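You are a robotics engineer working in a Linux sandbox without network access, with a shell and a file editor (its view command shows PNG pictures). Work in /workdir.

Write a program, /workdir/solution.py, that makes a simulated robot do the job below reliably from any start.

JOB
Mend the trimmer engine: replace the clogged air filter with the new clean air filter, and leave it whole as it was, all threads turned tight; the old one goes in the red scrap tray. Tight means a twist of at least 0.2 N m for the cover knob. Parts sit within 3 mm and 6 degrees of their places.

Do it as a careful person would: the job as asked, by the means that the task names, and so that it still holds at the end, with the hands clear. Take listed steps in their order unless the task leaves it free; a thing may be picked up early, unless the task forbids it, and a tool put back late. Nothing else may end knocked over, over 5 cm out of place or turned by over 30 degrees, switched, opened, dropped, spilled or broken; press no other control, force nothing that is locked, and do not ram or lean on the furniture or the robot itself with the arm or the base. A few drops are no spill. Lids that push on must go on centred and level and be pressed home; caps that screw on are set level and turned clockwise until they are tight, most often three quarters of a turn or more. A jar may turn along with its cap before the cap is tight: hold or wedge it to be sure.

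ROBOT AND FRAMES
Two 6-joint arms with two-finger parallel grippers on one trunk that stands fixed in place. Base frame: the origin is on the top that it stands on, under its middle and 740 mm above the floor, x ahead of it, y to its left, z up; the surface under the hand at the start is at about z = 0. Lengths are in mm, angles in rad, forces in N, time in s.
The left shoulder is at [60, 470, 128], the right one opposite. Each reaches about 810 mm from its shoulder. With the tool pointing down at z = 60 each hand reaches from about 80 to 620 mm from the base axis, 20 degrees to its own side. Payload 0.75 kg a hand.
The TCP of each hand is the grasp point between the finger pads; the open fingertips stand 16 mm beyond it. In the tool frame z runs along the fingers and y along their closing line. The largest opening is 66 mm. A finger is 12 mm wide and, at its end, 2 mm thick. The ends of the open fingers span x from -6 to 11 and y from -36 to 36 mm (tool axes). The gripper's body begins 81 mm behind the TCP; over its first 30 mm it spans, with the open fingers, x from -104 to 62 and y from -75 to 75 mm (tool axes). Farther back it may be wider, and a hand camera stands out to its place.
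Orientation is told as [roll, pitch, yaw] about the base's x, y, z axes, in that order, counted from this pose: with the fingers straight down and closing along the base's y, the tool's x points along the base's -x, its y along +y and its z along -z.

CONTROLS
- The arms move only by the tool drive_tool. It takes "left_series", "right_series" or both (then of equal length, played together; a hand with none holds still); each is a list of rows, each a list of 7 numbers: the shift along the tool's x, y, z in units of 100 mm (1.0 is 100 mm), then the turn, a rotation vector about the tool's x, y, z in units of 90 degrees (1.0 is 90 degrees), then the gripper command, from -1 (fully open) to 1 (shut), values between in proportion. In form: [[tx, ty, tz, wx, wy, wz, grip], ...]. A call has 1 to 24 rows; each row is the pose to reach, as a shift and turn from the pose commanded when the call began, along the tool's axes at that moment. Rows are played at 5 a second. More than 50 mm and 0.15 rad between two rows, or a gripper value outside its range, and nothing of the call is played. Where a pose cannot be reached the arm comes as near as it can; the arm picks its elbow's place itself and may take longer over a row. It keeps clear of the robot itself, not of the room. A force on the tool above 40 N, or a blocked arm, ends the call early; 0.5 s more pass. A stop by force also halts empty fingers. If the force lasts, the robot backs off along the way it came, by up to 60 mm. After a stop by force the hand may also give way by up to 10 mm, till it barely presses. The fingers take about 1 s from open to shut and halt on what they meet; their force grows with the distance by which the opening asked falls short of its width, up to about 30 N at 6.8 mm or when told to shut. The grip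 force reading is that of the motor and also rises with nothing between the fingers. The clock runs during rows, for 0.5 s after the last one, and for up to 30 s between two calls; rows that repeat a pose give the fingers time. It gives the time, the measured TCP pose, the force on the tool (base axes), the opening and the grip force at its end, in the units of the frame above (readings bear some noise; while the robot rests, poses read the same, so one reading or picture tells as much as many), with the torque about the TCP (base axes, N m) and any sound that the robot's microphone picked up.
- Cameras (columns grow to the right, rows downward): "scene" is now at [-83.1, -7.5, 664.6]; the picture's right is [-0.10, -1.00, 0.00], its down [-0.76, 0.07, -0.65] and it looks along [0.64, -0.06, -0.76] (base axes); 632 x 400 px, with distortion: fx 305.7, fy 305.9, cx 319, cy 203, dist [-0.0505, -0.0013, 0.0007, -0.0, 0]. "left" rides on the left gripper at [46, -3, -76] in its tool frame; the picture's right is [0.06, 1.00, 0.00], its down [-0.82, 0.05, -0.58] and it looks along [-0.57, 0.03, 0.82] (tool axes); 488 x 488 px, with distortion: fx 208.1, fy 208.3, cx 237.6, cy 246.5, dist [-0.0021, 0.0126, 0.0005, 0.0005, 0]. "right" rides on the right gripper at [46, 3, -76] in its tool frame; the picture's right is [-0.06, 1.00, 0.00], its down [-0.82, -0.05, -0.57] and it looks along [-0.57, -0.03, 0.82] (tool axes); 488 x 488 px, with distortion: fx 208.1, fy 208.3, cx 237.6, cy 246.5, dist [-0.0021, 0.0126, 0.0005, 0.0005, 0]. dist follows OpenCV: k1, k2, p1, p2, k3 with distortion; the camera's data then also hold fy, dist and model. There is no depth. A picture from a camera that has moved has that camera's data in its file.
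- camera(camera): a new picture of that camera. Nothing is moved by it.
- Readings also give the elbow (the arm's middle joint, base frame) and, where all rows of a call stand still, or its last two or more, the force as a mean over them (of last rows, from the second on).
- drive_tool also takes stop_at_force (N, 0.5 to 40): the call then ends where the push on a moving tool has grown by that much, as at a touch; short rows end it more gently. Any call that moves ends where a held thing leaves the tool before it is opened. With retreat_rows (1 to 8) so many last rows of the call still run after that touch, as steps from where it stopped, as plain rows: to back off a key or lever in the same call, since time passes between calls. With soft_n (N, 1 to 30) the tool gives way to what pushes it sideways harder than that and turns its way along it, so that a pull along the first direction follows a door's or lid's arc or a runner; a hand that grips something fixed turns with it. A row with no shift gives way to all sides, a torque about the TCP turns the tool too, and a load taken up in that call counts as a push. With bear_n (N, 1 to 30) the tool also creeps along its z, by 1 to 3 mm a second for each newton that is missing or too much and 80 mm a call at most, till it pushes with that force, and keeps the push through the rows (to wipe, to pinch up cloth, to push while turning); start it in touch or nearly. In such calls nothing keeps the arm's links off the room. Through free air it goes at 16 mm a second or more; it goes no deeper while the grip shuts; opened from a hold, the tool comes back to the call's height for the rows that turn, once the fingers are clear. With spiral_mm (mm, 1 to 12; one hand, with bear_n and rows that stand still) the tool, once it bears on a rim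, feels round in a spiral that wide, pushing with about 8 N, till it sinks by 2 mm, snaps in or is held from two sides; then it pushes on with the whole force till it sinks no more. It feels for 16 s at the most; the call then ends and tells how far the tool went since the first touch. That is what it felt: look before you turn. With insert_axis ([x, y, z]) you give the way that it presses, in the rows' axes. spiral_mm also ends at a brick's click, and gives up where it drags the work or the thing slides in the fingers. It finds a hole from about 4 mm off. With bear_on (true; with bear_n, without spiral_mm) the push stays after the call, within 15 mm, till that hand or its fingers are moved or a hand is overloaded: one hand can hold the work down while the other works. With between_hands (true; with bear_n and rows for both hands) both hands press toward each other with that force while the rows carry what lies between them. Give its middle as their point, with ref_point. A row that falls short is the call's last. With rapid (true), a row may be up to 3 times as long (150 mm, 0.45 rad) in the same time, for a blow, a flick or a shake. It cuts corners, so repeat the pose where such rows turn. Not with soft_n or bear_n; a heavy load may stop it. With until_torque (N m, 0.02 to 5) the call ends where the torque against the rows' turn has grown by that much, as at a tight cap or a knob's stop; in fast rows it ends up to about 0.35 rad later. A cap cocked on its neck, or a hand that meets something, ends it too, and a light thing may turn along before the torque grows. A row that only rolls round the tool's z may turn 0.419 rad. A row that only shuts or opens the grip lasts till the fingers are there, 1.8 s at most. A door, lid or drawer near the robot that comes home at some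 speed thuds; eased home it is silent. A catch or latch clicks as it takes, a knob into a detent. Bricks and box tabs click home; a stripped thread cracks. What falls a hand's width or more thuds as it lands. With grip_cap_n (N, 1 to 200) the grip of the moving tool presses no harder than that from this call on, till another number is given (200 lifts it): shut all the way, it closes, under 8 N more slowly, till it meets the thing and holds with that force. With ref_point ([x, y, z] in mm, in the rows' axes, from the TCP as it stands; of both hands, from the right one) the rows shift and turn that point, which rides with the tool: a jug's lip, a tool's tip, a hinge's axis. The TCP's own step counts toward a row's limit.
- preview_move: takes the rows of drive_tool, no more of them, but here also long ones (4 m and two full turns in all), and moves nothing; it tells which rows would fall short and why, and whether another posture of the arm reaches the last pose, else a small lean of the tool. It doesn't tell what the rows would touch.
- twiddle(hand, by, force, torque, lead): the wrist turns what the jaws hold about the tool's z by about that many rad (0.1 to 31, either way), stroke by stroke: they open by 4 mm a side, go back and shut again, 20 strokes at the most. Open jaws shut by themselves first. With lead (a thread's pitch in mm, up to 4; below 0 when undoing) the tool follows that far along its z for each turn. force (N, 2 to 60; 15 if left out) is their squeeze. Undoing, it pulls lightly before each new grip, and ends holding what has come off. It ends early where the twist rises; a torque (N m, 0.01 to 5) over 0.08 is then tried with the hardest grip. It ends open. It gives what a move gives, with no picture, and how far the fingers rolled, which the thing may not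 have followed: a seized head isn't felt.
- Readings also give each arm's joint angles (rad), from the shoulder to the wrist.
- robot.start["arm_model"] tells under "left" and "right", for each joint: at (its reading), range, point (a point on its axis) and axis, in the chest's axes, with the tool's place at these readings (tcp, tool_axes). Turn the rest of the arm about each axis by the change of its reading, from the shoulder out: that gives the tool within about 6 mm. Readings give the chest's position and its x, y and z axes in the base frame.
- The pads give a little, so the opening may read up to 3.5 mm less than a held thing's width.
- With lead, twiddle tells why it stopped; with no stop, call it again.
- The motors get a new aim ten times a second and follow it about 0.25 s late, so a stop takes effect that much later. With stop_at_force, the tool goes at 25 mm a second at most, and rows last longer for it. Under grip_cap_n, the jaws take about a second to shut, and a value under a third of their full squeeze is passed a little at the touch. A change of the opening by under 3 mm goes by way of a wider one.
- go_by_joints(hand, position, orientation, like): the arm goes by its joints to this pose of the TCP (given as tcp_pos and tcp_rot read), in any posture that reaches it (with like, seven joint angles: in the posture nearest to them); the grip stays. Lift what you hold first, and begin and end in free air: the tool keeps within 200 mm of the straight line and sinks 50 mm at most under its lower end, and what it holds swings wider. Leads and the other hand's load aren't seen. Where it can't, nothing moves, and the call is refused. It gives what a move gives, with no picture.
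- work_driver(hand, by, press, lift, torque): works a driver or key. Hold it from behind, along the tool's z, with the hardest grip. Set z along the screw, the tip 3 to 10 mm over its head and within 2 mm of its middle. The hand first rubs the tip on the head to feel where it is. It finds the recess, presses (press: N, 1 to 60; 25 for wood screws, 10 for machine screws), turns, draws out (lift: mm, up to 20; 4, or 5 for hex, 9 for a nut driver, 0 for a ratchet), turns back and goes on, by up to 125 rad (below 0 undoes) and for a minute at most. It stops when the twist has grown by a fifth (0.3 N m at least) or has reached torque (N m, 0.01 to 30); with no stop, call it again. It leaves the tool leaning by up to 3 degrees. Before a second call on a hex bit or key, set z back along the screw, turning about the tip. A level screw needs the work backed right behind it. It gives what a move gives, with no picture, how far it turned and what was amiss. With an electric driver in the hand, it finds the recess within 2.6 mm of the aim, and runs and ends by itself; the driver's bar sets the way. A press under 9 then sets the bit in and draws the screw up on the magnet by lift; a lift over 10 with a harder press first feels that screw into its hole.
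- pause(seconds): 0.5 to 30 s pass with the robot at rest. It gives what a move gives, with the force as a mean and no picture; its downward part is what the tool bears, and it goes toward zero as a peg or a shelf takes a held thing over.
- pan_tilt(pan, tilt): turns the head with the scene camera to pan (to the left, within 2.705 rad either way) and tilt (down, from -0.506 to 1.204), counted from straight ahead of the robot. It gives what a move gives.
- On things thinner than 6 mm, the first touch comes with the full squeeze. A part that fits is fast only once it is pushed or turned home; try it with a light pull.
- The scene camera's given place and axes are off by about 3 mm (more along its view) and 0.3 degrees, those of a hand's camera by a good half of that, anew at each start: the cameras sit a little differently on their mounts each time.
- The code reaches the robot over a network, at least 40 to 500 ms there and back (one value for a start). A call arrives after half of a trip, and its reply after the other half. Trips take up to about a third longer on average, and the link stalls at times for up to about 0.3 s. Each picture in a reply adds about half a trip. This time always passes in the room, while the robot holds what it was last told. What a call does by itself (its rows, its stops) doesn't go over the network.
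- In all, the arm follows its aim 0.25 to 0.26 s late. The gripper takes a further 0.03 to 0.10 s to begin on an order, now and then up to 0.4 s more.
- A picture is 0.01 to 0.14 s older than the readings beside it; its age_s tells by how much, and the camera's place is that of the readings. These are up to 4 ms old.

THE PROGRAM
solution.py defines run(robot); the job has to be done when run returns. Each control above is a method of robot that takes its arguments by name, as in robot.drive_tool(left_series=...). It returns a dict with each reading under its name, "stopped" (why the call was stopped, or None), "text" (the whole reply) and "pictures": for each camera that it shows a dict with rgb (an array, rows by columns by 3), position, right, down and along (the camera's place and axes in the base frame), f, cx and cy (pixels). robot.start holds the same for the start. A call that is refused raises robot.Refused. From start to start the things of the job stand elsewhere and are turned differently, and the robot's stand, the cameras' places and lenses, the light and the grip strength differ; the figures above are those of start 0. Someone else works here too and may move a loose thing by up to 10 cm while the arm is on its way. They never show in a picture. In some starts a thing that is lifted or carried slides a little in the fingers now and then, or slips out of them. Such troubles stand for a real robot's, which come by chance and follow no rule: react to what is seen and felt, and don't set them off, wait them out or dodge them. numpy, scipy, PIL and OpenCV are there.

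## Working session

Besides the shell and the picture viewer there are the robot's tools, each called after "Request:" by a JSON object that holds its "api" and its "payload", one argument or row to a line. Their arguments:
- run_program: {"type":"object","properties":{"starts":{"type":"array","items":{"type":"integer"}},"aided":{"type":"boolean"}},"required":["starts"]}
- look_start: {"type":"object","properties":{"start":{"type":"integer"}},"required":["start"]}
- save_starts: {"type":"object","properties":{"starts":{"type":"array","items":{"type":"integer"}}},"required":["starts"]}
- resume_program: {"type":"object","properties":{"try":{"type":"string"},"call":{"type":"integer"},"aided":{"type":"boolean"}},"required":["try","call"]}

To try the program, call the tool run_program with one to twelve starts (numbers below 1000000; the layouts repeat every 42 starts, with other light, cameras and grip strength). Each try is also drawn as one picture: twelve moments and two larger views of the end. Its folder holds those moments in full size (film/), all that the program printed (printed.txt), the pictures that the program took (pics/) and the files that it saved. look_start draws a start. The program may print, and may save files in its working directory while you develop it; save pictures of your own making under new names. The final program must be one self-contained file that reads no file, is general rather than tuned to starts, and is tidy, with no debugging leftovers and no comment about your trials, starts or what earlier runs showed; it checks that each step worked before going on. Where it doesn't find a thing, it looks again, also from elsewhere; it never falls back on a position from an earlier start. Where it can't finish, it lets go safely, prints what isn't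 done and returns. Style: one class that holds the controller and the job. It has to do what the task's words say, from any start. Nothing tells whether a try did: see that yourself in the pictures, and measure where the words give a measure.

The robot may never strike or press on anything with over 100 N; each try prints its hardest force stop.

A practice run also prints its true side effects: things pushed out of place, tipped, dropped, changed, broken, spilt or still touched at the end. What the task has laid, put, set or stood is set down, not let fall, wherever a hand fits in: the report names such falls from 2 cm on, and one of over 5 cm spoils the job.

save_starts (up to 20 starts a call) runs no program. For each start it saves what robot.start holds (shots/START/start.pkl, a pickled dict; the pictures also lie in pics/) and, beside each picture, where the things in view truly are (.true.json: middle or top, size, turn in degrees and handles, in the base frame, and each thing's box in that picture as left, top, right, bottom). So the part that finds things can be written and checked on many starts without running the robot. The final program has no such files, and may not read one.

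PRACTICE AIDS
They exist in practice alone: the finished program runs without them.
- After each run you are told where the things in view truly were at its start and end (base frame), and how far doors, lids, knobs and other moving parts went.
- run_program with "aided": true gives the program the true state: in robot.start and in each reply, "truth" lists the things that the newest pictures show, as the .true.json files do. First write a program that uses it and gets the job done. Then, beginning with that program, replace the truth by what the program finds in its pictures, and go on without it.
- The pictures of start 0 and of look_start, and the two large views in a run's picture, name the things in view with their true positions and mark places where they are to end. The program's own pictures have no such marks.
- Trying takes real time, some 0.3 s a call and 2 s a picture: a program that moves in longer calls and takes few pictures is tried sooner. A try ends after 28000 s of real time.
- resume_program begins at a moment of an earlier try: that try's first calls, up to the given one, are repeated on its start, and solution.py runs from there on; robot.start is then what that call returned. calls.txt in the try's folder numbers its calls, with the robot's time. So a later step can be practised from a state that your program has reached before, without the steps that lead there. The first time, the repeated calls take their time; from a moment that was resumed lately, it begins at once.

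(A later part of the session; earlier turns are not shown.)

```bash
cd /workdir; cat src/c_arm.py; sed -n 1,330p src/d_job.py
```

```text
# Arms

JOINTS = [0, 1, 3, 4, 5, 6]
DOWN = pose(np.diag([-1.0, 1.0, -1.0]))
WRIST, SPAN, REACH, SWIVEL = 200.0, 605.8, 600.0, 2.7
Chain = namedtuple("Chain", "zero points axes tool")


def chain_of(model, chest):
    axes = np.array(model["axis"])[JOINTS]
    tool = pose(Rotation.from_matrix(np.transpose(model["tool_axes"])).as_matrix(), np.add(model["tcp"], chest))
    return Chain(np.array(model["at"])[JOINTS], np.array(model["point"])[JOINTS] + chest,
                 axes / np.linalg.norm(axes, axis=1, keepdims=True), tool)


def forward(chain, angles):
    """The tool's pose at these joint angles, and the twist of each joint in the base frame."""
    frame, points, axes = np.eye(4), [], []
    for point, axis, angle in zip(chain.points, chain.axes, angles - chain.zero):
        points.append(carry(frame, point))
        axes.append(frame[:3, :3] @ axis)
        rotation = turn(angle * axis)
        frame = frame @ pose(rotation, point - rotation @ point)
    return frame @ chain.tool, np.hstack([np.cross(points, axes), axes]).T


def solve(chain, goal, angles):
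    """The joint angles near the given ones that bring the tool to a pose."""
    weights = np.repeat([1.0, 200.0], 3)
    for _ in range(12):
        tool, twists = forward(chain, angles)
        error = weights * twist_of(inverse(tool) @ goal)
        if np.abs(error).max() < 0.01:
            break
        slopes = weights[:, None] * (twist_map(inverse(tool)) @ twists)
        angles = angles + np.linalg.solve(slopes.T @ slopes + 25 * np.eye(6), slopes.T @ error).clip(-0.3, 0.3)
    return angles


def friction(chain, tool):
    """The middle and the half width of the band in which each joint's command may lead it before it moves."""
    reach = np.linalg.norm(tool[:2, 3] - chain.points[1, :2])
    return (np.array([0, 6.9 - 0.03 * reach, -2, 0, 0, 0]) / 1000,
            np.array([2.3, 3 + 0.026 * reach, 10, 4.2, 5, 4.2]) / 1000)


def wrist_of(tools, shoulder):
    return tools[..., :3, 3] - WRIST * tools[..., :3, 2] - shoulder


def forearm_of(wrist):
    """The direction from the elbow to a wrist that is given from the shoulder."""
    level = np.linalg.norm(wrist[:, :2], axis=1, keepdims=True)
    slope = np.arctan2(wrist[:, 2:], level) - np.arccos(np.minimum(np.hypot(level, wrist[:, 2:]) / SPAN, 1))
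    return np.c_[np.cos(slope) * wrist[:, :2] / level, np.sin(slope)]


def swivel_of(tools, shoulder):
    """How far the last joint is turned from the middle of its range."""
    hinge = np.cross(forearm_of(wrist_of(tools, shoulder)), tools[:, :3, 2])
    return np.arctan2(np.sum(hinge * tools[:, :3, 0], 1), np.sum(hinge * tools[:, :3, 1], 1))


def overbent(tools, shoulder):
    """Which tool poses bend the wrist down too far, or too little to steer it."""
    wrist = wrist_of(tools, shoulder)
    forearm, across = forearm_of(wrist), np.cross(EZ, wrist)
    down = np.sum(np.cross(forearm, tools[:, :3, 2]) * across, 1) / np.linalg.norm(across, axis=1)
    return (np.sum(forearm * tools[:, :3, 2], 1) < np.cos(2.1)) | (down < 0.28)


def within_reach(tools, shoulder, lift):
    """Which tool poses the arm reaches, also when they are raised by lift."""
    lifted, out = upright(z=lift) @ tools, tools[:, :2, 3] - shoulder[:2]
    erect_swivel = wrapped(heading(tools @ DOWN) - np.arctan2(out[:, 1], out[:, 0]))
    return ((np.linalg.norm(wrist_of(lifted, shoulder), axis=1) < REACH) & ~overbent(lifted, shoulder)
            & ~overbent(tools, shoulder) & (np.abs([swivel_of(tools, shoulder), erect_swivel]).max(0) <= SWIVEL))


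def raised(tools, height, shoulder):
    """Tool poses lifted by a height, and drawn in toward the shoulder where they are out of reach."""
    tools = upright(z=height) @ tools
    wrist, out = wrist_of(tools, shoulder), tools[..., :2, 3] - shoulder[:2]
    out /= np.linalg.norm(out, axis=-1, keepdims=True)
    ahead = np.sum(wrist[..., :2] * out, -1)
    excess = ahead - np.sqrt(np.maximum(REACH ** 2 - np.sum(wrist ** 2, -1) + ahead ** 2, 0))
    tools[..., :2, 3] -= np.maximum(excess, 0)[..., None] * out
    return tools


def gaps(points, obstacles):
    """For each set of points, its distance from the nearest of the obstacles: (frame, boxes)."""
    nearest = np.full(len(points), np.inf)
    for frame, boxes in obstacles:
        local = carry(inverse(frame), points).astype(np.float32)
        for low, high in boxes.astype(np.float32):
            outside = np.maximum(np.maximum(low - local, local - high), 0)
            nearest = np.minimum(nearest, np.einsum("ijk,ijk->ij", outside, outside).min(1))
    return np.sqrt(nearest)


def clearance(tools, shoulder, obstacles, body=HAND):
    """How far the hand and the forearm keep from the obstacles, and the palm from the table, at each of the tool's poses."""
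    wrist = wrist_of(tools, shoulder)
    forearm = shoulder + wrist[:, None] - np.arange(0, 301, 30)[:, None] * forearm_of(wrist)[:, None]
    hand = body @ tools[:, :3, :3].transpose(0, 2, 1) + tools[:, None, :3, 3]
    return np.min([gaps(hand, obstacles), gaps(forearm, obstacles) - 40, hand[:, :len(PALM), 2].min(1)], 0)


def straight(start, goal, step, angle=0.1):
    """Poses along the straight way from start to goal, without start."""
    twist = twist_of(inverse(start) @ goal)
    count = int(max(np.linalg.norm(twist[:3]) / step, np.linalg.norm(twist[3:]) / angle)) + 1
    return [start @ nudge(twist * (i + 1) / count) for i in range(count)]


def route(start, goal, shoulder, cruise, erect):
    """Poses that rise from start to a cruising height, swing round the shoulder and sink to goal.

    With erect, the tool swings without its lean.
    """
    corners, tools = [], []
    for tool, floor, lean in ((start, 0, 1), (start, cruise, 1 - erect), (goal, cruise, 1 - erect), (goal, 0, 1)):
        (x, y), level = tool[:2, 3] - shoulder[:2], tool @ DOWN
        tilt = lean * twist_of(upright(yaw=-heading(level)) @ level)[3:5]
        bearing = np.arctan2(y, x)
        corners.append(np.r_[bearing, np.hypot(x, y), max(tool[2, 3], floor),
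                             bearing + wrapped(heading(level) - bearing), tilt])
    for a, b in zip(corners, corners[1:]):
        length = np.linalg.norm((b - a)[:3] * (max(a[1], b[1]), 1, 1))
        count = int(np.ceil(max(length / 30, np.linalg.norm((b - a)[3:]) / 0.12)))
        for bearing, radius, height, yaw, roll, pitch in np.linspace(a, b, count + 1)[1:]:
            x, y = shoulder[:2] + radius * np.array([np.cos(bearing), np.sin(bearing)])
            tools.append(upright(x, y, height, yaw) @ pose(turn((roll, pitch, 0))) @ DOWN)
    return raised(np.array(tools or [goal]), 0, shoulder)


def grasp(part, lean=0.0, roll=0.0, shift=0.0, pitch=0.0):
    """The tool's pose in a part's frame when it grips the part, which lies pitched about its x axis.

    The tool leans about the line on which the fingers close, rolls across that line, and is shifted along the part.
    """
    pads = pose(turn(-pitch * EX), (0, shift, part.hold - 12)) @ upright(z=5 * abs(lean) + 0.3 * part.width * abs(roll))
    return pads @ pose(turn(roll * EY) @ turn(lean * EX)) @ upright(z=12, yaw=np.pi / 2) @ DOWN


def stance_of(part, pitch):
    """The pose of a part that stands with its middle over the origin, pitched about its x axis."""
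    height = part.half[1] * abs(np.sin(pitch)) + part.height / 2 * abs(np.cos(pitch))
    return pose(turn(pitch * EX), height * EZ) @ upright(z=part.height / 2)


def pitch_of(frame):
    return np.arctan2(frame[2, 1], frame[2, 2])


def middle_of(part, frame):
    return carry(frame, -part.height / 2 * EZ)


def bulk_of(part):
    return np.array([((-part.half[0], -part.half[1], -part.height), (*part.half, 0))], float)


# The job

SIDES = ("left", "right")
SLOTS = {"left": slice(0, 9), "right": slice(9, 18),
         **{name: slice(18 + 4 * i, 22 + 4 * i) for i, name in enumerate(["engine", "tray", *PARTS])}}
LEANS = (0.0, 0.2, -0.2, 0.35, -0.35, 0.5, -0.5)
LOOKOUTS = (("right", (380, -60)), ("left", (380, 120)), ("left", (330, 330)), ("right", (330, -280)),
            ("left", (140, 150)), ("right", (140, -150)))
OFFSETS = (0.02, 0.02, 0.02, 0.06, 0.05, 0.06, 2, 2, 2)
OPEN = 66.0
TRAY_FLOOR = 4.0
THREAD = 6.3
TIGHT = 0.3

# How far a part may be from its last known pose: in the fingers, after a slip in them, and on the stud.
SHIFTED = variances(1.5, 1.5, 1.5, 0.05, 0.05, 0.05)
SLIPPED = variances(5, 5, 5, 0.17, 0.17, 0.17)
SETTLED = variances(1, 1, 3, 0.03, 0.03, 0.08)

# A hand's hold on the knob, and the knob's yaws on the engine between which that hand can turn it.
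Stroke = namedtuple("Stroke", "side hold low high")


class Mechanic:
    """Drives the robot through the job.

    The state holds each arm's joint offsets and shift, and the place and yaw of each thing that
    stands on the table. A part's owner is the table, the engine, a hand, or None while it is
    lost; within holds its pose in the engine's or the tool's frame, or its tilt on the table.
    A step that fails raises RuntimeError, and the next one is chosen from where things then are.
    """

    def __init__(self, robot):
        self.robot, self.readings = robot, robot.start
        self.chain = {side: chain_of(robot.start["arm_model"][side], robot.start["chest position"]) for side in SIDES}
        self.shoulder = {side: self.chain[side].points[1] for side in SIDES}
        self.angles = {side: self.read_angles(side) for side in SIDES}
        self.slack = {side: np.zeros(6) for side in SIDES}
        self.opening = {side: OPEN for side in SIDES}
        self.resting = {side: False for side in SIDES}
        self.mount, self.scenery, self.chance = {}, [], np.random.default_rng(0)
        self.state = np.zeros(42)
        self.spread = variances(*2 * OFFSETS, *24 * [1])
        self.owner = {"knob": "engine", "cover": "engine", "old": "engine", "new": "table"}
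        self.within = {name: upright(z=part.seat) for name, part in PARTS.items()}
        self.lose("new", upright(z=-1))
        self.mapped = self.laid = self.tight = self.checked = False

    # Where things are

    def read_angles(self, side):
        tool = pose(Rotation.from_euler("xyz", self.readings[side + "_tcp_rot"]).as_matrix(),
                    self.readings[side + "_tcp_pos"]) @ DOWN
        return solve(self.chain[side], tool, np.array(self.readings[side + "_joint angles"])[JOINTS])

    def frame(self, name):
        """The best estimate of the pose of a tool or a thing."""
        if self.owner.get(name) in ("engine", *SIDES):
            return self.frame(self.owner[name]) @ self.within[name]
        values = self.state[SLOTS[name]]
        if name in SIDES:
            return upright(*values[6:]) @ forward(self.chain[name], self.angles[name] + values[:6])[0]
        return upright(*values) @ self.within.get(name, np.eye(4))

    def suppose(self, name, frame, level=6.0, height=1.5, yaw=0.05):
        """Starts the estimate of a thing that stands on the table afresh."""
        slot = SLOTS[name]
        self.state[slot] = *frame[:3, 3], heading(frame)
        self.spread[slot] = self.spread[:, slot] = 0
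        self.spread[slot, slot] = variances(level, level, height, yaw)
        if name in PARTS:
            self.owner[name], self.within[name] = "table", inverse(upright(*self.state[slot])) @ frame

    def doubt(self, name, level, yaw):
        """Allows for a thing having been shifted."""
        self.spread[SLOTS[name], SLOTS[name]] += variances(level, level, 0, yaw)

    def hand_over(self, name, owner):
        self.within[name] = inverse(self.frame(owner)) @ self.frame(name)
        self.owner[name] = owner

    def lose(self, name, last):
        self.suppose(name, last)
        self.owner[name] = None

    def held(self, side):
        return next((name for name in PARTS if self.owner[name] == side), None)

    def on_stud(self, frame):
        return np.linalg.norm((frame - self.frame("engine"))[:2, 3]) < 20

    def seated(self, name):
        part, frame = PARTS[name], self.within[name]
        return (self.owner[name] == "engine" and np.linalg.norm(frame[:3, 3] - part.seat * EZ) < 2.5
                and np.hypot(*frame[:2, 2]) < 0.06 and abs(wrapped(heading(frame), part.period)) < 0.08)

    def scrapped(self):
        corners = carry(inverse(self.frame("tray")) @ self.frame("old"), lattice(*bulk_of(PARTS["old"])[0], 100))
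        return self.laid and self.owner["old"] == "table" and np.abs(corners[:, :2]).max() < 67

    def erectness(self, name):
        """The cosine of a part's tilt; in a hand, of its tilt when the hand points down."""
        return -self.within[name][2, 2] if self.owner[name] in SIDES else self.within[name][2, 2]

    def upset(self, name):
        return self.erectness(name) < (0.5 if self.owner[name] in SIDES else 0.8)

    def engine_model(self):
        """The engine with the parts that are on it."""
        stack = [name for name in PARTS if self.owner[name] == "engine"]
        shapes = [Shape(PARTS[name].landmarks, PARTS[name].shape.solids) for name in stack]
        return assembly([ENGINE, *shapes], [np.eye(4), *[self.within[name] for name in stack]])

    def obstacles(self, *without):
        things = [(np.eye(4), ROBOT_BULK), *self.scenery]
        things += [(self.frame(name), bulk) for name, bulk in (("engine", ENGINE_BULK), ("tray", TRAY_BULK))
                   if name not in without]
        return things + [(self.frame(name), bulk_of(part)) for name, part in PARTS.items()
                         if self.owner[name] in ("table", "engine") and not {name, self.owner[name]} & set(without)]

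    # Moving

    def call(self, control, **arguments):
        reply = getattr(self.robot, control)(**arguments)
        if "left_tcp_pos" in reply:
            self.readings = reply
            for side in SIDES:
                angles = self.read_angles(side)
                change, joints = angles - self.angles[side], np.arange(6) + SLOTS[side].start
                self.spread[joints, joints] += 0.003 ** 2 * np.minimum(np.abs(change), 1.5)
                self.angles[side], self.slack[side] = angles, self.slack[side] - change
        return reply

    def play(self, side, twists, loaded=False, **options):
        """Plays twists from the commanded pose, and tells whether the call was stopped.

        The slack is how far each joint's command leads its reading. Unless the hand is loaded,
        that is no more than the joint's friction makes it.
        """
        grip = 1 - 2 * self.opening[side] / OPEN
        rows = [[float(value) for value in (*twist[:3] / 100, *twist[3:] / (np.pi / 2), grip)] for twist in twists]
        reply = self.call("drive_tool", **{side + "_series": rows}, **options)
        stopped = reply["stopped"] or "out of reach" in reply["text"]
        if stopped:
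            self.slack[side] = np.zeros(6)
        elif not loaded:
            middle, half = friction(self.chain[side], self.frame(side))
            self.slack[side] = self.slack[side].clip(middle - 1.2 * half, middle + 1.2 * half)
        name = self.held(side)
        if name and self.opening[side] == 0 and not self.grips(side, name):
            self.lose(name, self.frame(name))
            raise RuntimeError(f"the {PARTS[name].label} has left the fingers")
        return bool(stopped)

    def drive(self, side, tools, **options):
        """Takes the tool through poses, leading each joint by its friction; tells whether it was stopped."""
        chain, (offsets, shift) = self.chain[side], np.split(self.state[SLOTS[side]], [6])
        angles = anchor = self.angles[side]
        middle, half = friction(chain, self.frame(side))
        lead, path = (self.slack[side] - middle) / half, [(forward(chain, angles + self.slack[side])[0], None)]
        for tool in tools:
            angles = solve(chain, raised(upright(*-shift) @ tool, 0, self.shoulder[side]), angles + offsets) - offsets
            way = np.sign(angles - anchor) * (np.abs(angles - anchor) > 0.0007)
            anchor = np.where(way != 0, angles, anchor)
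            lead = np.where((way != 0) & (way * lead < 0.5), 0.85 * way, lead)
            middle, half = friction(chain, tool)
            command = angles + middle + lead * half
            path += [(step, command) for step in straight(path[-1][0], forward(chain, command)[0], 45, 0.14)]
        self.resting[side] = False
        for first in range(0, len(path) - 1, 20):
            (start, _), *rows = path[first:first + 21]
            self.slack[side] = rows[-1][1] - self.angles[side]
            stopped = self.play(side, [twist_of(inverse(start) @ step) for step, _ in rows], **options)
            if stopped or np.abs(self.angles[side] - rows[-1][1]).max() > 0.25:
                return True
        return False

    def move(self, side, goal, step=20.0, **options):
        return self.drive(side, straight(self.frame(side), goal, step), **options)

    def rise(self, side, height, step=10.0, **options):
        return self.move(side, raised(self.frame(side), height, self.shoulder[side]), step, **options)

    def swing(self, side, goal):
        """Goes to a pose in free air, by the route that keeps best clear of things."""
        name, body, shoulder = self.held(side), HAND, self.shoulder[side]
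        if name:
            body = np.vstack([body, carry(self.within[name], lattice(*bulk_of(PARTS[name])[0]))])
        obstacles = self.obstacles() if self.scenery else []
        routes = [route(self.frame(side), goal, shoulder, cruise, erect)
                  for cruise in (0, 90, 140, 200, 250, 280) for erect in (0, 1)]
        costs = [np.sum(20 + np.maximum(40 - clearance(tools, shoulder, obstacles, body), 0) ** 2
                        + 300 * overbent(tools, shoulder)) for tools in routes]
        if self.drive(side, routes[np.argmin(costs)]):
            raise RuntimeError(f"the {side} arm was stopped on its way")

    def rest(self, side):
        if not self.resting[side]:
            self.swing(side, upright(260, 0.9 * self.shoulder[side][1], 310) @ DOWN)
            self.resting[side] = True

    def travel(self, side, goal):
        """Swings to a pose once the other arm is out of the way."""
        self.rest(SIDES[1 - SIDES.index(side)])
        self.swing(side, goal)

    def fingers(self, side, opening, squeeze=None):
        self.opening[side] = min(opening, OPEN)
        self.play(side, [np.zeros(6)], loaded=opening == 0, **({"grip_cap_n": squeeze} if squeeze else {}))

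    def grips(self, side, name):
        return abs(self.readings[side + "_width"] - PARTS[name].width) < 5

    # Seeing

    def calibrate(self, side):
        """Finds how a hand's camera sits, from the fingers in its pictures."""
        fits = []
        for reply in (self.robot.start, None):
            readings = reply or self.readings
            picture = (reply or self.call("camera", camera=side))["pictures"][side]
            tool = pose(Rotation.from_euler("xyz", readings[side + "_tcp_rot"]).as_matrix(), readings[side + "_tcp_pos"])
            prior = inverse(camera_pose(picture)) @ tool @ DOWN
            fits += [fit_edges(picture, fingers_shape(readings[side + "_width"]), prior,
                               variances(3, 3, 3, 0.003, 0.003, 0.003), None, np.r_[depth * prior[2, :3], 0, 0, 0],
                               (4, 3, 2, 1.3, 0.8)) for depth in range(-6, 7, 3)]
        self.mount[side] = inverse(max(fits, key=lambda fit: fit.support).frame)

    def snap(self, side):
        """A picture from a hand's camera, with a mask of its fingers and of what glare has burnt out."""
        picture = self.call("camera", camera=side)["pictures"][side]
        return picture, finger_mask(picture, self.mount[side], self.readings[side + "_width"]) | burnt(picture)

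    def expect(self, side, name):
        """A standing thing's pose in a hand's camera, how that moves with the state, and its spread."""
        tool, thing = self.frame(side), self.frame(name)
        twists = forward(self.chain[side], self.angles[side] + self.state[SLOTS[side]][:6])[1]
        slopes = np.zeros((6, len(self.state)))
        slopes[:, SLOTS[side]] = -twist_map(inverse(thing)) @ np.c_[twists, np.eye(6)[:, :3]]
        slopes[:, SLOTS[name]] = np.kron(np.eye(2), thing[:3, :3].T)[:, [0, 1, 2, 5]]
        shake = twist_map(inverse(thing) @ tool)
        noise = shake @ variances(0.3, 0.3, 0.3, 0.002, 0.002, 0.002) @ shake.T
        noise += variances(0.15, 0.15, 0.15, *{"engine": 3 * [0.001], "knob": (0.02, 0.02, 0.1)}.get(name, 3 * [0.008]))
        return inverse(tool @ self.mount[side]) @ thing, slopes, slopes @ self.spread @ slopes.T + noise

    def locate(self, side, name, picture, mask):
        """The fit of a standing thing in a hand's picture.

        Where the engine fits clearly better without trust in the arm's offsets, that trust is given up.
        """
        prior, _, spread = self.expect(side, name)
        if name in PARTS:
            return match(picture, PARTS[name], prior, spread, mask)
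        fit = track(picture, self.engine_model() if name == "engine" else TRAY, prior, spread, mask)
        if name == "engine" and fit.support < 0.7 and fit.count > 60:
            trusted = self.spread.copy()
            self.spread[SLOTS[side], SLOTS[side]] += variances(0, 0, 0, 0.04, 0.04, 0.04, 0, 0, 0)
            second = track(picture, self.engine_model(), prior, self.expect(side, name)[2], mask)
            print("    wide", round(fit.support, 2), round(second.support, 2))  # DBG
            if second.support > max(fit.support + 0.1, 0.55):
                return second
            self.spread = trusted
        return fit

    def observe(self, side, name, picture, mask):
        """Corrects the state by a standing thing in a hand's picture, and tells whether it was there."""
        fit, proof = self.locate(side, name, picture, mask), PARTS[name].proof if name in PARTS else 0.47
        prior, _, spread = self.expect(side, name)
        self.trace(side, name, picture, mask, prior, spread, fit)  # DBG
        if (fit.count < 15 or fit.support < max(proof, 0.85 - fit.count / 130) or strain(prior, fit.frame, spread) > 90
                or name in PARTS and not looks_like(picture, PARTS[name], fit.frame, mask)):
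            return False
        before = self.state.copy()
        for _ in range(3):
            prior, slopes, spread = self.expect(side, name)
            stiffness = np.linalg.inv(spread)
            gain = self.spread @ slopes.T @ stiffness
            self.state = before + gain @ (twist_of(inverse(prior) @ fit.frame) + slopes @ (self.state - before))
        self.spread -= gain @ (spread - np.linalg.inv(fit.information + stiffness)) @ gain.T
        self.spread = (self.spread + self.spread.T) / 2
        return True

    def inspect(self, side, name, picture, mask, *spreads):
        """Measures how a part sits in the hand or on the engine, and tells whether it was there."""
        camera = self.frame(side) @ self.mount[side]
        prior, fit = inverse(camera) @ self.frame(name), None
        for spread in spreads:
            if not fit or fit.support < 0.7:
                trial = match(picture, PARTS[name], prior, spread, mask)
                self.trace(side, name, picture, mask, prior, spread, trial)  # DBG
                fit = trial if not fit or trial.support > fit.support + 0.04 else fit
        if fit.support < PARTS[name].proof - 0.05 or fit.count < 20:
            return False
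        self.within[name] = inverse(self.frame(self.owner[name])) @ camera @ fit.frame
        return True

    def look(self, side, *names):
        """Looks at what the hand holds, the engine and the named things; gives those that were seen."""
        picture, mask = self.snap(side)
        seen, held = set(), self.held(side)
        if held:
            if self.inspect(side, held, picture, mask, SHIFTED, SLIPPED):
                seen.add(held)
            mask = mask | shadow(picture, inverse(self.mount[side]) @ self.within[held], bulk_of(PARTS[held]), 1.5)
        for name in dict.fromkeys(("engine", *names)):
            if self.owner.get(name) == "engine":
                if "engine" in seen and self.inspect(side, name, picture, mask, SETTLED):
                    seen.add(name)
            elif self.observe(side, name, picture, mask):
                seen.add(name)
        return seen

    def overview(self, pan=0.0, tilt=1.0):
        """A picture of the table with the arms out of the way, and the camera's pose."""
        for side in SIDES:
            self.rest(side)
            if side not in self.mount:
                self.calibrate(side)
        self.call("pan_tilt", pan=pan, tilt=tilt)
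        picture = self.call("camera", camera="scene")["pictures"]["scene"]
        return picture, camera_pose(picture)

    def survey(self):
        """Finds the engine, the trays and the leaflet."""
        for pan, tilt in ((0, 1.0), (0.25, 1.15), (-0.25, 0.9)):
            picture, camera = self.overview(pan, tilt)
            model = self.engine_model()
            engines = spot_fits(picture, camera, Shape(model.edges[::2], model.solids), (280, 0, SEAT), (200, 280),
```

```bash
cd /workdir; sed -n 331,700p src/d_job.py
```

```text
                                np.arange(36) * np.pi / 18)
            mask = shadow(picture, engines[0].frame, model.solids, 3)
            trays = [fit for fit in spot_fits(picture, camera, TRAY, (300, 0, 0), (220, 480), np.arange(12) * np.pi / 24,
                                              mask, 10) if fit.support > 0.55]
            tints = [tint(picture, fit.frame, 60, mask)[0] for fit in trays]
            red = [fit for fit, shares in zip(trays, tints) if shares[0] > 0.39 and shares[0] > 1.25 * shares[1]]
            if engines[0].support > 0.6 and red:
                break
        else:
            raise RuntimeError("the engine or the red tray isn't to be seen")
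        for name, fit, height in (("engine", engines[0], SEAT), ("tray", red[0], 0)):
            frame = camera @ fit.frame
            self.suppose(name, upright(*frame[:2, 3], height, heading(frame)), height=1.0)
        blue = [fit for fit, shares in zip(trays, tints) if shares[2] > shares[0]]
        leaflets = spot_fits(picture, camera, LEAFLET, (450, 0, 0), (150, 500), np.radians(np.arange(-125, -54, 5)), mask)
        self.scenery = [(camera @ fits[0].frame, bulk)
                        for fits, bulk in ((leaflets, LEAFLET_BULK), (blue, TRAY_BULK)) if fits]
        self.scenery.append((upright(x=table_end(picture, camera)), WALL_BULK))
        self.mapped = True

    def known_mask(self, picture, camera, *without):
        """A mask of the pixels that known things cover, other than the trays."""
        shadows = [shadow(picture, inverse(camera) @ frame, bulk) for frame, bulk in self.obstacles(*without)
                   if bulk is not TRAY_BULK and bulk is not WALL_BULK]
        return np.max(shadows, 0)

    def floor(self, point):
        """The height of what lies under a point: a tray's floor or the table."""
        trays = [frame for frame, bulk in self.obstacles() if bulk is TRAY_BULK]
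        return TRAY_FLOOR * any(np.abs(carry(inverse(tray), point)[:2]).max() < 66 for tray in trays)

    def settled(self, name, frame):
        """The pose nearest to the given one in which a part stands on one of its faces."""
        middle, pitch = middle_of(PARTS[name], frame), np.pi / 2 * np.round(pitch_of(frame) / (np.pi / 2))
        return upright(*middle[:2], self.floor(middle), np.arctan2(*frame[1::-1, 0])) @ stance_of(PARTS[name], pitch)

    def stance_fits(self, name, yaw, picture, camera, mask, centre, extent, keep):
        """Fits of a part that is upright, on end or upside down within a rectangle of the table."""
        part, fits = PARTS[name], []
        model = FAR_FILTER if part.shape is FILTER and max(extent) > 50 else part.shape
        for pitch in (0, np.pi / 2, -np.pi / 2, np.pi):
            yaws = yaw + np.arange(-9, 9) * np.pi / 18
            fits += spot_fits(picture, camera, model, (*centre[:2], self.floor((*centre[:2], 0))), extent,
                              yaws[::18] if name == "knob" and pitch % np.pi == 0 else yaws, mask, keep,
                              stance_of(part, pitch))
        return [fit for fit in fits if looks_like(picture, part, fit.frame, mask)]

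    def visit(self, name, frame, yaw):
        """Looks closely at a place where a part may lie, in whatever way, and tells whether it does.

        Of two yaws that look alike it takes the one nearer to the given yaw.
        """
        part, middle = PARTS[name], middle_of(PARTS[name], frame)
        side = self.nearest(middle)
        self.lose(name, frame)
        picture, camera, mask = self.view(side, middle[:2], 100 + middle[2] * 2)
        self.note(name, camera, mask, middle, yaw)  # DBG
        fits = [match(picture, part, fit.frame, variances(4, 4, 4, 0.03, 0.03, 0.03), mask)
                for fit in self.stance_fits(name, yaw, picture, camera, mask, middle, (25, 25), 2)]
        print("   stances", *["%.2f/%d@%.1f" % (fit.support, fit.count, pitch_of(camera @ fit.frame)) for fit in fits])  # DBG
        if not fits:
            return False
        fit = max(fits, key=lambda fit: merit_of(fit) + part.leeway * ((camera @ fit.frame)[2, 2] > 0.8))
        if fit.support < 0.8:
            fits = [match(picture, part, fit.frame @ nudge(np.r_[0, 0, 0, tilt]), SLIPPED, mask)
                    for tilt in 0.15 * np.vstack([np.eye(3), -np.eye(3)])]
            print("   tilted", np.round([fit.support for fit in fits], 2))  # DBG
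            fit = max(fit, *fits, key=merit_of)
        frame = camera @ fit.frame
        flat = self.settled(name, frame)
        if np.linalg.norm(twist_of(inverse(flat) @ frame) * (1, 1, 1, 100, 100, 100)) < 9:
            self.suppose(name, flat, 4, 1.5, 0.1)
        else:
            self.suppose(name, frame, 3, 3, 0.05)
        return fit.support > part.proof + 0.05 and self.observe(side, name, picture, mask)

    def visit_stud(self, name, frame):
        """Looks whether a part is on the stud, and tells so."""
        engine, part = self.frame("engine"), PARTS[name]
        side = self.nearest(engine[:3, 3])
        self.travel(side, self.lookout(side, engine[:3, 3], SEAT + STUD + 50))
        self.owner[name] = "engine"
        self.within[name] = upright(z=part.seat + THREAD * (name == "knob"), yaw=heading(inverse(engine) @ frame))
        return name in self.look(side, name)

    def nearest(self, point):
        return min(SIDES, key=lambda side: np.linalg.norm(point - self.shoulder[side]))

    def lookout(self, side, point, height):
        """A pose of the tool, at least so high and clear of things, from which its camera sees a point."""
        shoulder = self.shoulder[side]
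        above = upright(*point[:2], 0, np.arctan2(*(point - shoulder)[1::-1]))
        tools = np.array([raised(above @ upright(x=-back) @ DOWN, z, shoulder)
                          for z in np.linspace(height, 280, 6) for back in (20, 55, 90)])
        return tools[np.argmax(np.minimum(clearance(tools, shoulder, self.obstacles()), 40))]

    def view(self, side, point, height):
        """A picture of the table round a point from a hand's camera, that camera's pose, and the fingers' mask.

        An arm whose offsets are still unknown looks at the engine first.
        """
        if np.diag(self.spread)[SLOTS[side]][3:6].max() > 0.03 ** 2:
            self.travel(side, self.lookout(side, carry(self.frame("engine"), 40 * EX), SEAT + 130))
            self.look(side)
        self.travel(side, self.lookout(side, np.r_[point, 0], height))
        picture, mask = self.snap(side)
        self.observe(side, "engine", picture, mask)
        return picture, self.frame(side) @ self.mount[side], mask

    def places(self, name, last, picture, camera, mask, centre, extent):
        """The two likeliest places of a part within a rectangle of the table."""
        mask, places = mask | self.known_mask(picture, camera), []
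        if last[2, 3] > 0:
            places = [(merit_of(fit, 8) - np.linalg.norm((camera @ fit.frame - last)[:2, 3]) / 2000, camera @ fit.frame)
                      for fit in self.stance_fits(name, 0, picture, camera, mask, centre, extent, 5)]
        if name == "new":
            places += filter_places(picture, camera, mask)[:1 if places else 2]
        places.sort(key=lambda place: -place[0])
        print("   places", [(round(float(score), 2), frame[:2, 3].round(), round(float(pitch_of(frame)), 1)) for score, frame in places[:5]])  # DBG
        frames = [frame for score, frame in places if score > 0.38]
        return frames[:1] + [frame for frame in frames if np.linalg.norm((frame - frames[0])[:2, 3]) > 50][:1]

    def search(self, name):
        """Looks for a part: where it was last, then all over the table from above and from each hand."""
        last, table = self.frame(name), ((330, 0), (290, 440))
        views = [(lambda: (*self.overview(), 0), table)]
        views += [(lambda side=side, point=point: self.view(side, point, 260), table) for side, point in LOOKOUTS]
        if last[2, 3] > 0:
            views.insert(0, (lambda: self.view(self.nearest(last[:3, 3]), last[:2, 3], 200), (last[:2, 3], (130, 130))))
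        try:
            if self.on_stud(last) and self.visit_stud(name, last):
                return
            for view, area in views:
                self.lose(name, last)
                if any(self.visit(name, frame, heading(last)) for frame in self.places(name, last, *view(), *area)):
                    return
            raise RuntimeError(f"the {PARTS[name].label} isn't to be seen")
        except RuntimeError:
            self.lose(name, last)
            raise

    # Planning

    def rooms(self, name, ways, frames):
        """For each way to hold a part and each pose of it, how well the hand fits there; below 0 it doesn't."""
        obstacles = [(frame, bulk) for frame, bulk in self.obstacles(name) if bulk is not TRAY_BULK]
        body, lift, heights = HAND, 40, (0, 60, 120, 170, 220)
        if self.on_stud(frames[0]):
            body, lift, heights = PALM, STUD + PARTS[name].height - PARTS[name].seat + 8, (0, 60)
        scores = np.full((len(ways), len(frames)), -1.0)
        for row, (side, hold) in zip(scores, ways):
            tools, shoulder = frames @ hold, self.shoulder[side]
            index = np.flatnonzero(within_reach(tools, shoulder, lift))
            row[index] = 40
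            for height in heights:
                if len(index):
                    near = [(frame, bulk) for frame, bulk in obstacles if height < 100 or bulk is not WALL_BULK]
                    room = clearance(raised(tools[index], height, shoulder), shoulder, near, body)
                    row[index] = np.minimum(row[index], room - 4)
                    index = index[row[index] > 0]
            row *= np.exp(-2 * np.hypot(tools[:, 2, 0], 3 * tools[:, 2, 1]) - 0.02 * swivel_of(tools, shoulder) ** 2)
        return scores

    def free_spots(self, name, shared):
        """Poses of a part on the bare table, and the merit of each for the room round it.

        They lie outside the strip that both arms reach where they can; with shared, that strip is added.
        """
        part, points = PARTS[name], lattice((70, -370, 5), (490, 290, 5), 20)
        obstacles = self.obstacles(name)
        points = points[gaps(points[:, None], obstacles) > max(np.hypot(*part.half), 40) + 12]
        room = gaps(points[:, None], [(frame, bulk) for frame, bulk in obstacles if len(bulk) > 1])
        ranges = np.array([np.linalg.norm((points - self.shoulder[side])[:, :2], axis=1) for side in SIDES])
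        merits = np.interp(room, (50, 170), (0.4, 1)) * np.interp(ranges.min(0), (180, 280, 420, 650), (0.2, 1, 1, 0.7))
        side = self.owner[name] if self.owner[name] in SIDES else self.nearest(self.frame(name)[:3, 3] + 60 * EY)
        rank = merits * np.where(ranges.max(0) > 730, 1, 0.3) * np.where(ranges[SIDES.index(side)] < 560, 1, 0.1)
        chosen = (rank >= np.sort(rank)[-25]) | (shared & (ranges.max(0) < 660))
        spots = [upright(x, y, part.height, yaw) for x, y, _ in points[chosen] for yaw in np.arange(16) * np.pi / 8]
        return np.array(spots), np.repeat((merits if shared else rank)[chosen], 16)

    def ways(self, name, frames, count):
        """The best ways for each hand to hold a part at one of these poses, and how well each fits.

        A way is the hand and the tool's pose in the part's frame. In a tight corner of the table
        the hand may also roll, or grip the part near an end.
        """
        part, pitch = PARTS[name], pitch_of(frames[0])
        ends, wide = {part.half[1] - 17, 17 - part.half[1]}, (*LEANS, 0.65, -0.65, 0.8, -0.8)
        for leans, rolls, shifts in ((LEANS, [0], [0]), (wide, (0, 0.2, -0.2, 0.35, -0.35), {0, *ends})):
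            holds = [upright(yaw=yaw) @ grasp(part, *style) for style in product(leans, rolls, shifts)
                     for yaw in np.arange(0, 6.28, min(part.period, np.pi))]
            if abs(pitch) > 0.6:
                holds = [grasp(part, *style, pitch) @ upright(yaw=yaw) for yaw in (0, np.pi)
                         for style in product((*wide, 1, -1), rolls, ends) if style[2] * np.sin(pitch) > -10]
            ways = [(side, hold) for hold in holds for side in SIDES]
            scores = self.rooms(name, ways, frames).max(1)
            if scores.max() > 2 or self.on_stud(frames[0]) or len(frames) > 1:
                break
        order = np.argsort(-scores)
        best = [i for hand in (0, 1) for i in order[order % 2 == hand][:count] if scores[i] > 0]
        return [ways[i] for i in best], scores[best, None]

    def plan(self, name, goals, merit, enough):
        """How to take a part on toward one of the goals: the hand, its hold, where to, and whether that is a goal.

        Where no hand has enough room at both ends, the part goes by a stopover on the table.
        """
        if self.owner[name] in SIDES:
            ways, here = [(self.owner[name], inverse(self.within[name]))], np.array([[40.0]])
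        else:
            ways, here = self.ways(name, self.frame(name)[None], 60 if len(goals) <= 16 or self.upset(name) else 4)
        if not ways:
            raise RuntimeError(f"no hand can get at the {PARTS[name].label}")
        targets, scores = goals, np.minimum(here, self.rooms(name, ways, goals)) * merit
        if scores.max() <= enough and not self.upset(name):
            best = np.argsort(-here[:, 0])[:6]
            firsts, (spots, merits) = [ways[i] for i in best], self.free_spots(name, True)
            first = np.minimum(here[best], self.rooms(name, firsts, spots))
            useful = first.max(0) > 0
            spots, merits, first = spots[useful], merits[useful], first[:, useful]
            onward, there = self.ways(name, goals, 5)
            if len(spots) and onward:
                both = np.minimum(first, np.minimum(there, self.rooms(name, onward, spots)).max(0)) + first / 1000
                if both.max() > max(1.5 * scores.max(), 0.1):
                    ways, targets, scores = firsts, spots, both * merits ** 2
        if scores.max() <= 0:
            raise RuntimeError(f"there is no way to carry the {PARTS[name].label}")
        way, target = np.unravel_index(scores.argmax(), scores.shape)
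        return *ways[way], targets[target], targets is goals

    # Handling

    def miss(self, side, goal, point=(0, 0, 12)):
        """How far a point of the tool is from where it would be at a goal: sideways, upward, and in turn."""
        tool = self.frame(side)
        error = carry(tool, point) - carry(goal, point)
        return np.hypot(*error[:2]), error[2], np.linalg.norm(twist_of(inverse(goal) @ tool)[3:])

    def home_in(self, side, name, hold, height, tolerance):
        """Brings the open hand to a height over its hold on a part, by sight."""
        guide = "engine" if self.owner[name] == "engine" else name
        for _ in range(6):
            self.move(side, raised(self.frame(name) @ hold, height, self.shoulder[side]))
            if guide not in self.look(side, guide):
                self.lost_sight(guide)
            level, up, angle = self.miss(side, raised(self.frame(name) @ hold, height, self.shoulder[side]))
            if level < tolerance and abs(up) < 2 * tolerance and angle < 0.02 * tolerance:
                return
        if level > 2 * tolerance:
            raise RuntimeError(f"the hand doesn't come to rest over the {PARTS[name].label}")

    def lost_sight(self, name):
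        if name in PARTS:
            self.lose(name, self.frame(name))
            raise RuntimeError(f"the {PARTS[name].label} isn't where it was")
        self.mapped = False
        raise RuntimeError(f"the {name} isn't where it was")

    def reach_for(self, side, name, hold):
        """Brings the open fingers round a part."""
        part, guide = PARTS[name], "engine" if self.owner[name] == "engine" else name
        self.opening[side] = OPEN
        self.travel(side, raised(self.frame(name) @ hold, 75, self.shoulder[side]))
        self.doubt(guide, 2, 0.02)
        if guide not in self.look(side, guide):
            self.lost_sight(guide)
        self.opening[side] = min(part.width + 18, OPEN)
        self.home_in(side, name, hold, 26, 1.8)
        self.move(side, self.frame(name) @ hold, 5, stop_at_force=20)
        level, up, _ = self.miss(side, self.frame(name) @ hold)
        if level > 1.5 or abs(up) > 1.5:
            self.home_in(side, name, hold, 0, 1.2)

    def close_on(self, side, name):
        self.fingers(side, 0, PARTS[name].squeeze)
        if not self.grips(side, name):
            self.fingers(side, OPEN)
            self.rise(side, 40)
            if self.owner[name] == "table":
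                self.doubt(name, 8, 0.2)
            raise RuntimeError(f"the fingers didn't close on the {PARTS[name].label}")

    def lift_off(self, side, name):
        """Lifts a gripped part clear of the table or the stud."""
        part, height = PARTS[name], 35
        if self.owner[name] == "engine":
            height = SEAT + STUD + 7 + part.height - self.frame(name)[2, 3]
            self.doubt("engine", 0.5, 0.005)
        self.hand_over(name, side)
        self.rise(side, height, 5)
        if name not in self.look(side):
            raise RuntimeError(f"the {part.label} sits oddly in the fingers")

    def let_go(self, side, name, owner):
        """Opens the fingers on a part that is borne, and draws back from it."""
        if owner == "engine":
            self.hand_over(name, "engine")
        else:
            self.suppose(name, self.frame(name), 3, 3, 0.05)
        self.fingers(side, PARTS[name].width + 18)
        self.rise(side, 32 - PARTS[name].hold)

    def set_down(self, name, spot):
        """Lowers the held part on to a spot till it is borne, lets go and sees that it stands there."""
        side = self.owner[name]
        self.travel(side, raised(spot @ inverse(self.within[name]), 35, self.shoulder[side]))
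        self.look(side)
        goal = spot @ inverse(self.within[name])
        self.move(side, upright(z=14) @ goal, 6)
        for depth in (10, 16, 22):
            if self.move(side, upright(z=-depth) @ goal, 2, stop_at_force=7) and self.miss(side, goal)[1] < 9:
                break
        if self.miss(side, goal)[1] > 9:
            self.rise(side, 30)
            raise RuntimeError(f"something is in the way of the {PARTS[name].label}")
        self.let_go(side, name, "table")
        self.suppose(name, self.settled(name, self.frame(name)), 3, 2, 0.08)
        if name not in self.look(side, name):
            self.lost_sight(name)

    def fetch(self, name, goals, merit=1.0):
        """Gets a part into a hand that can take it to one of the goals, and gives that goal."""
        for enough in (6, 2, 0, 0, 0):
            side, hold, target, final = self.plan(name, goals, merit, enough)
            if self.owner[name] != side:
                self.reach_for(side, name, hold)
                self.close_on(side, name)
                self.lift_off(side, name)
                if np.linalg.norm(twist_of(hold @ self.within[name])[3:]) > 0.15:
                    continue
            if final:
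                return target
            self.set_down(name, target)
        raise RuntimeError(f"the {PARTS[name].label} doesn't get to a hand that can place it")

    def lay_aside(self, name):
        self.set_down(name, self.fetch(name, *self.free_spots(name, False)))

    def tip(self, name, spot):
        """Lets the held part go aslant, just over the table, so that it tips on to its foot."""
        side = self.owner[name]
        self.travel(side, raised(spot @ inverse(self.within[name]), 35, self.shoulder[side]))
        self.look(side)
        self.move(side, spot @ inverse(self.within[name]), 4, stop_at_force=12)
        self.lose(name, self.frame(name))
        self.fingers(side, OPEN)
        self.move(side, upright(z=10) @ self.frame(side) @ upright(z=-45), 8)
        self.rise(side, 50)

    def turn_over(self, name):
        """Swings a part that isn't upright round as far as a hand can; failing that, it gets more room.

        A stance is a pitch, a height over the table and a merit. Only the knob stands on its edge.
        """
        part, (spots, merits) = PARTS[name], self.free_spots(name, False)
        pick = np.isin(np.arange(len(spots)) // 16, self.chance.permutation(len(spots) // 16)[:3])
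        stances = [(0, 0, 1), (0.3, 0, 0.5), (0.6, 3, 0.3), (np.pi, 0, 1)] + (
            [(np.pi / 2, 0, 1)] if name == "knob" else [(0.95, 3, 0.3), (0.95, 15, 0.1), (0.95, 30, 0.03)])
        goals, gains = [], []
        for (pitch, lift, gain), sign in product(stances, (1, -1)):
            goals.append(spots[pick] @ upright(z=lift - part.height) @ stance_of(part, sign * pitch))
            idle = abs(np.cos(pitch) - self.erectness(name)) < 0.3 or pitch == np.pi
            gains.append(gain * merits[pick] * (0.001 * self.chance.random(pick.sum()) if idle else 1))
        spot = self.fetch(name, np.vstack(goals), np.hstack(gains))
        (self.tip if abs(np.sin(2 * pitch_of(spot))) > 0.7 else self.set_down)(name, spot)

    def scrap(self):
        """Sets the clogged filter down in the red tray."""
        self.laid = False
        places = [upright(z=TRAY_FLOOR + PARTS["old"].height, yaw=step * np.pi / 4) for step in range(8)]
```

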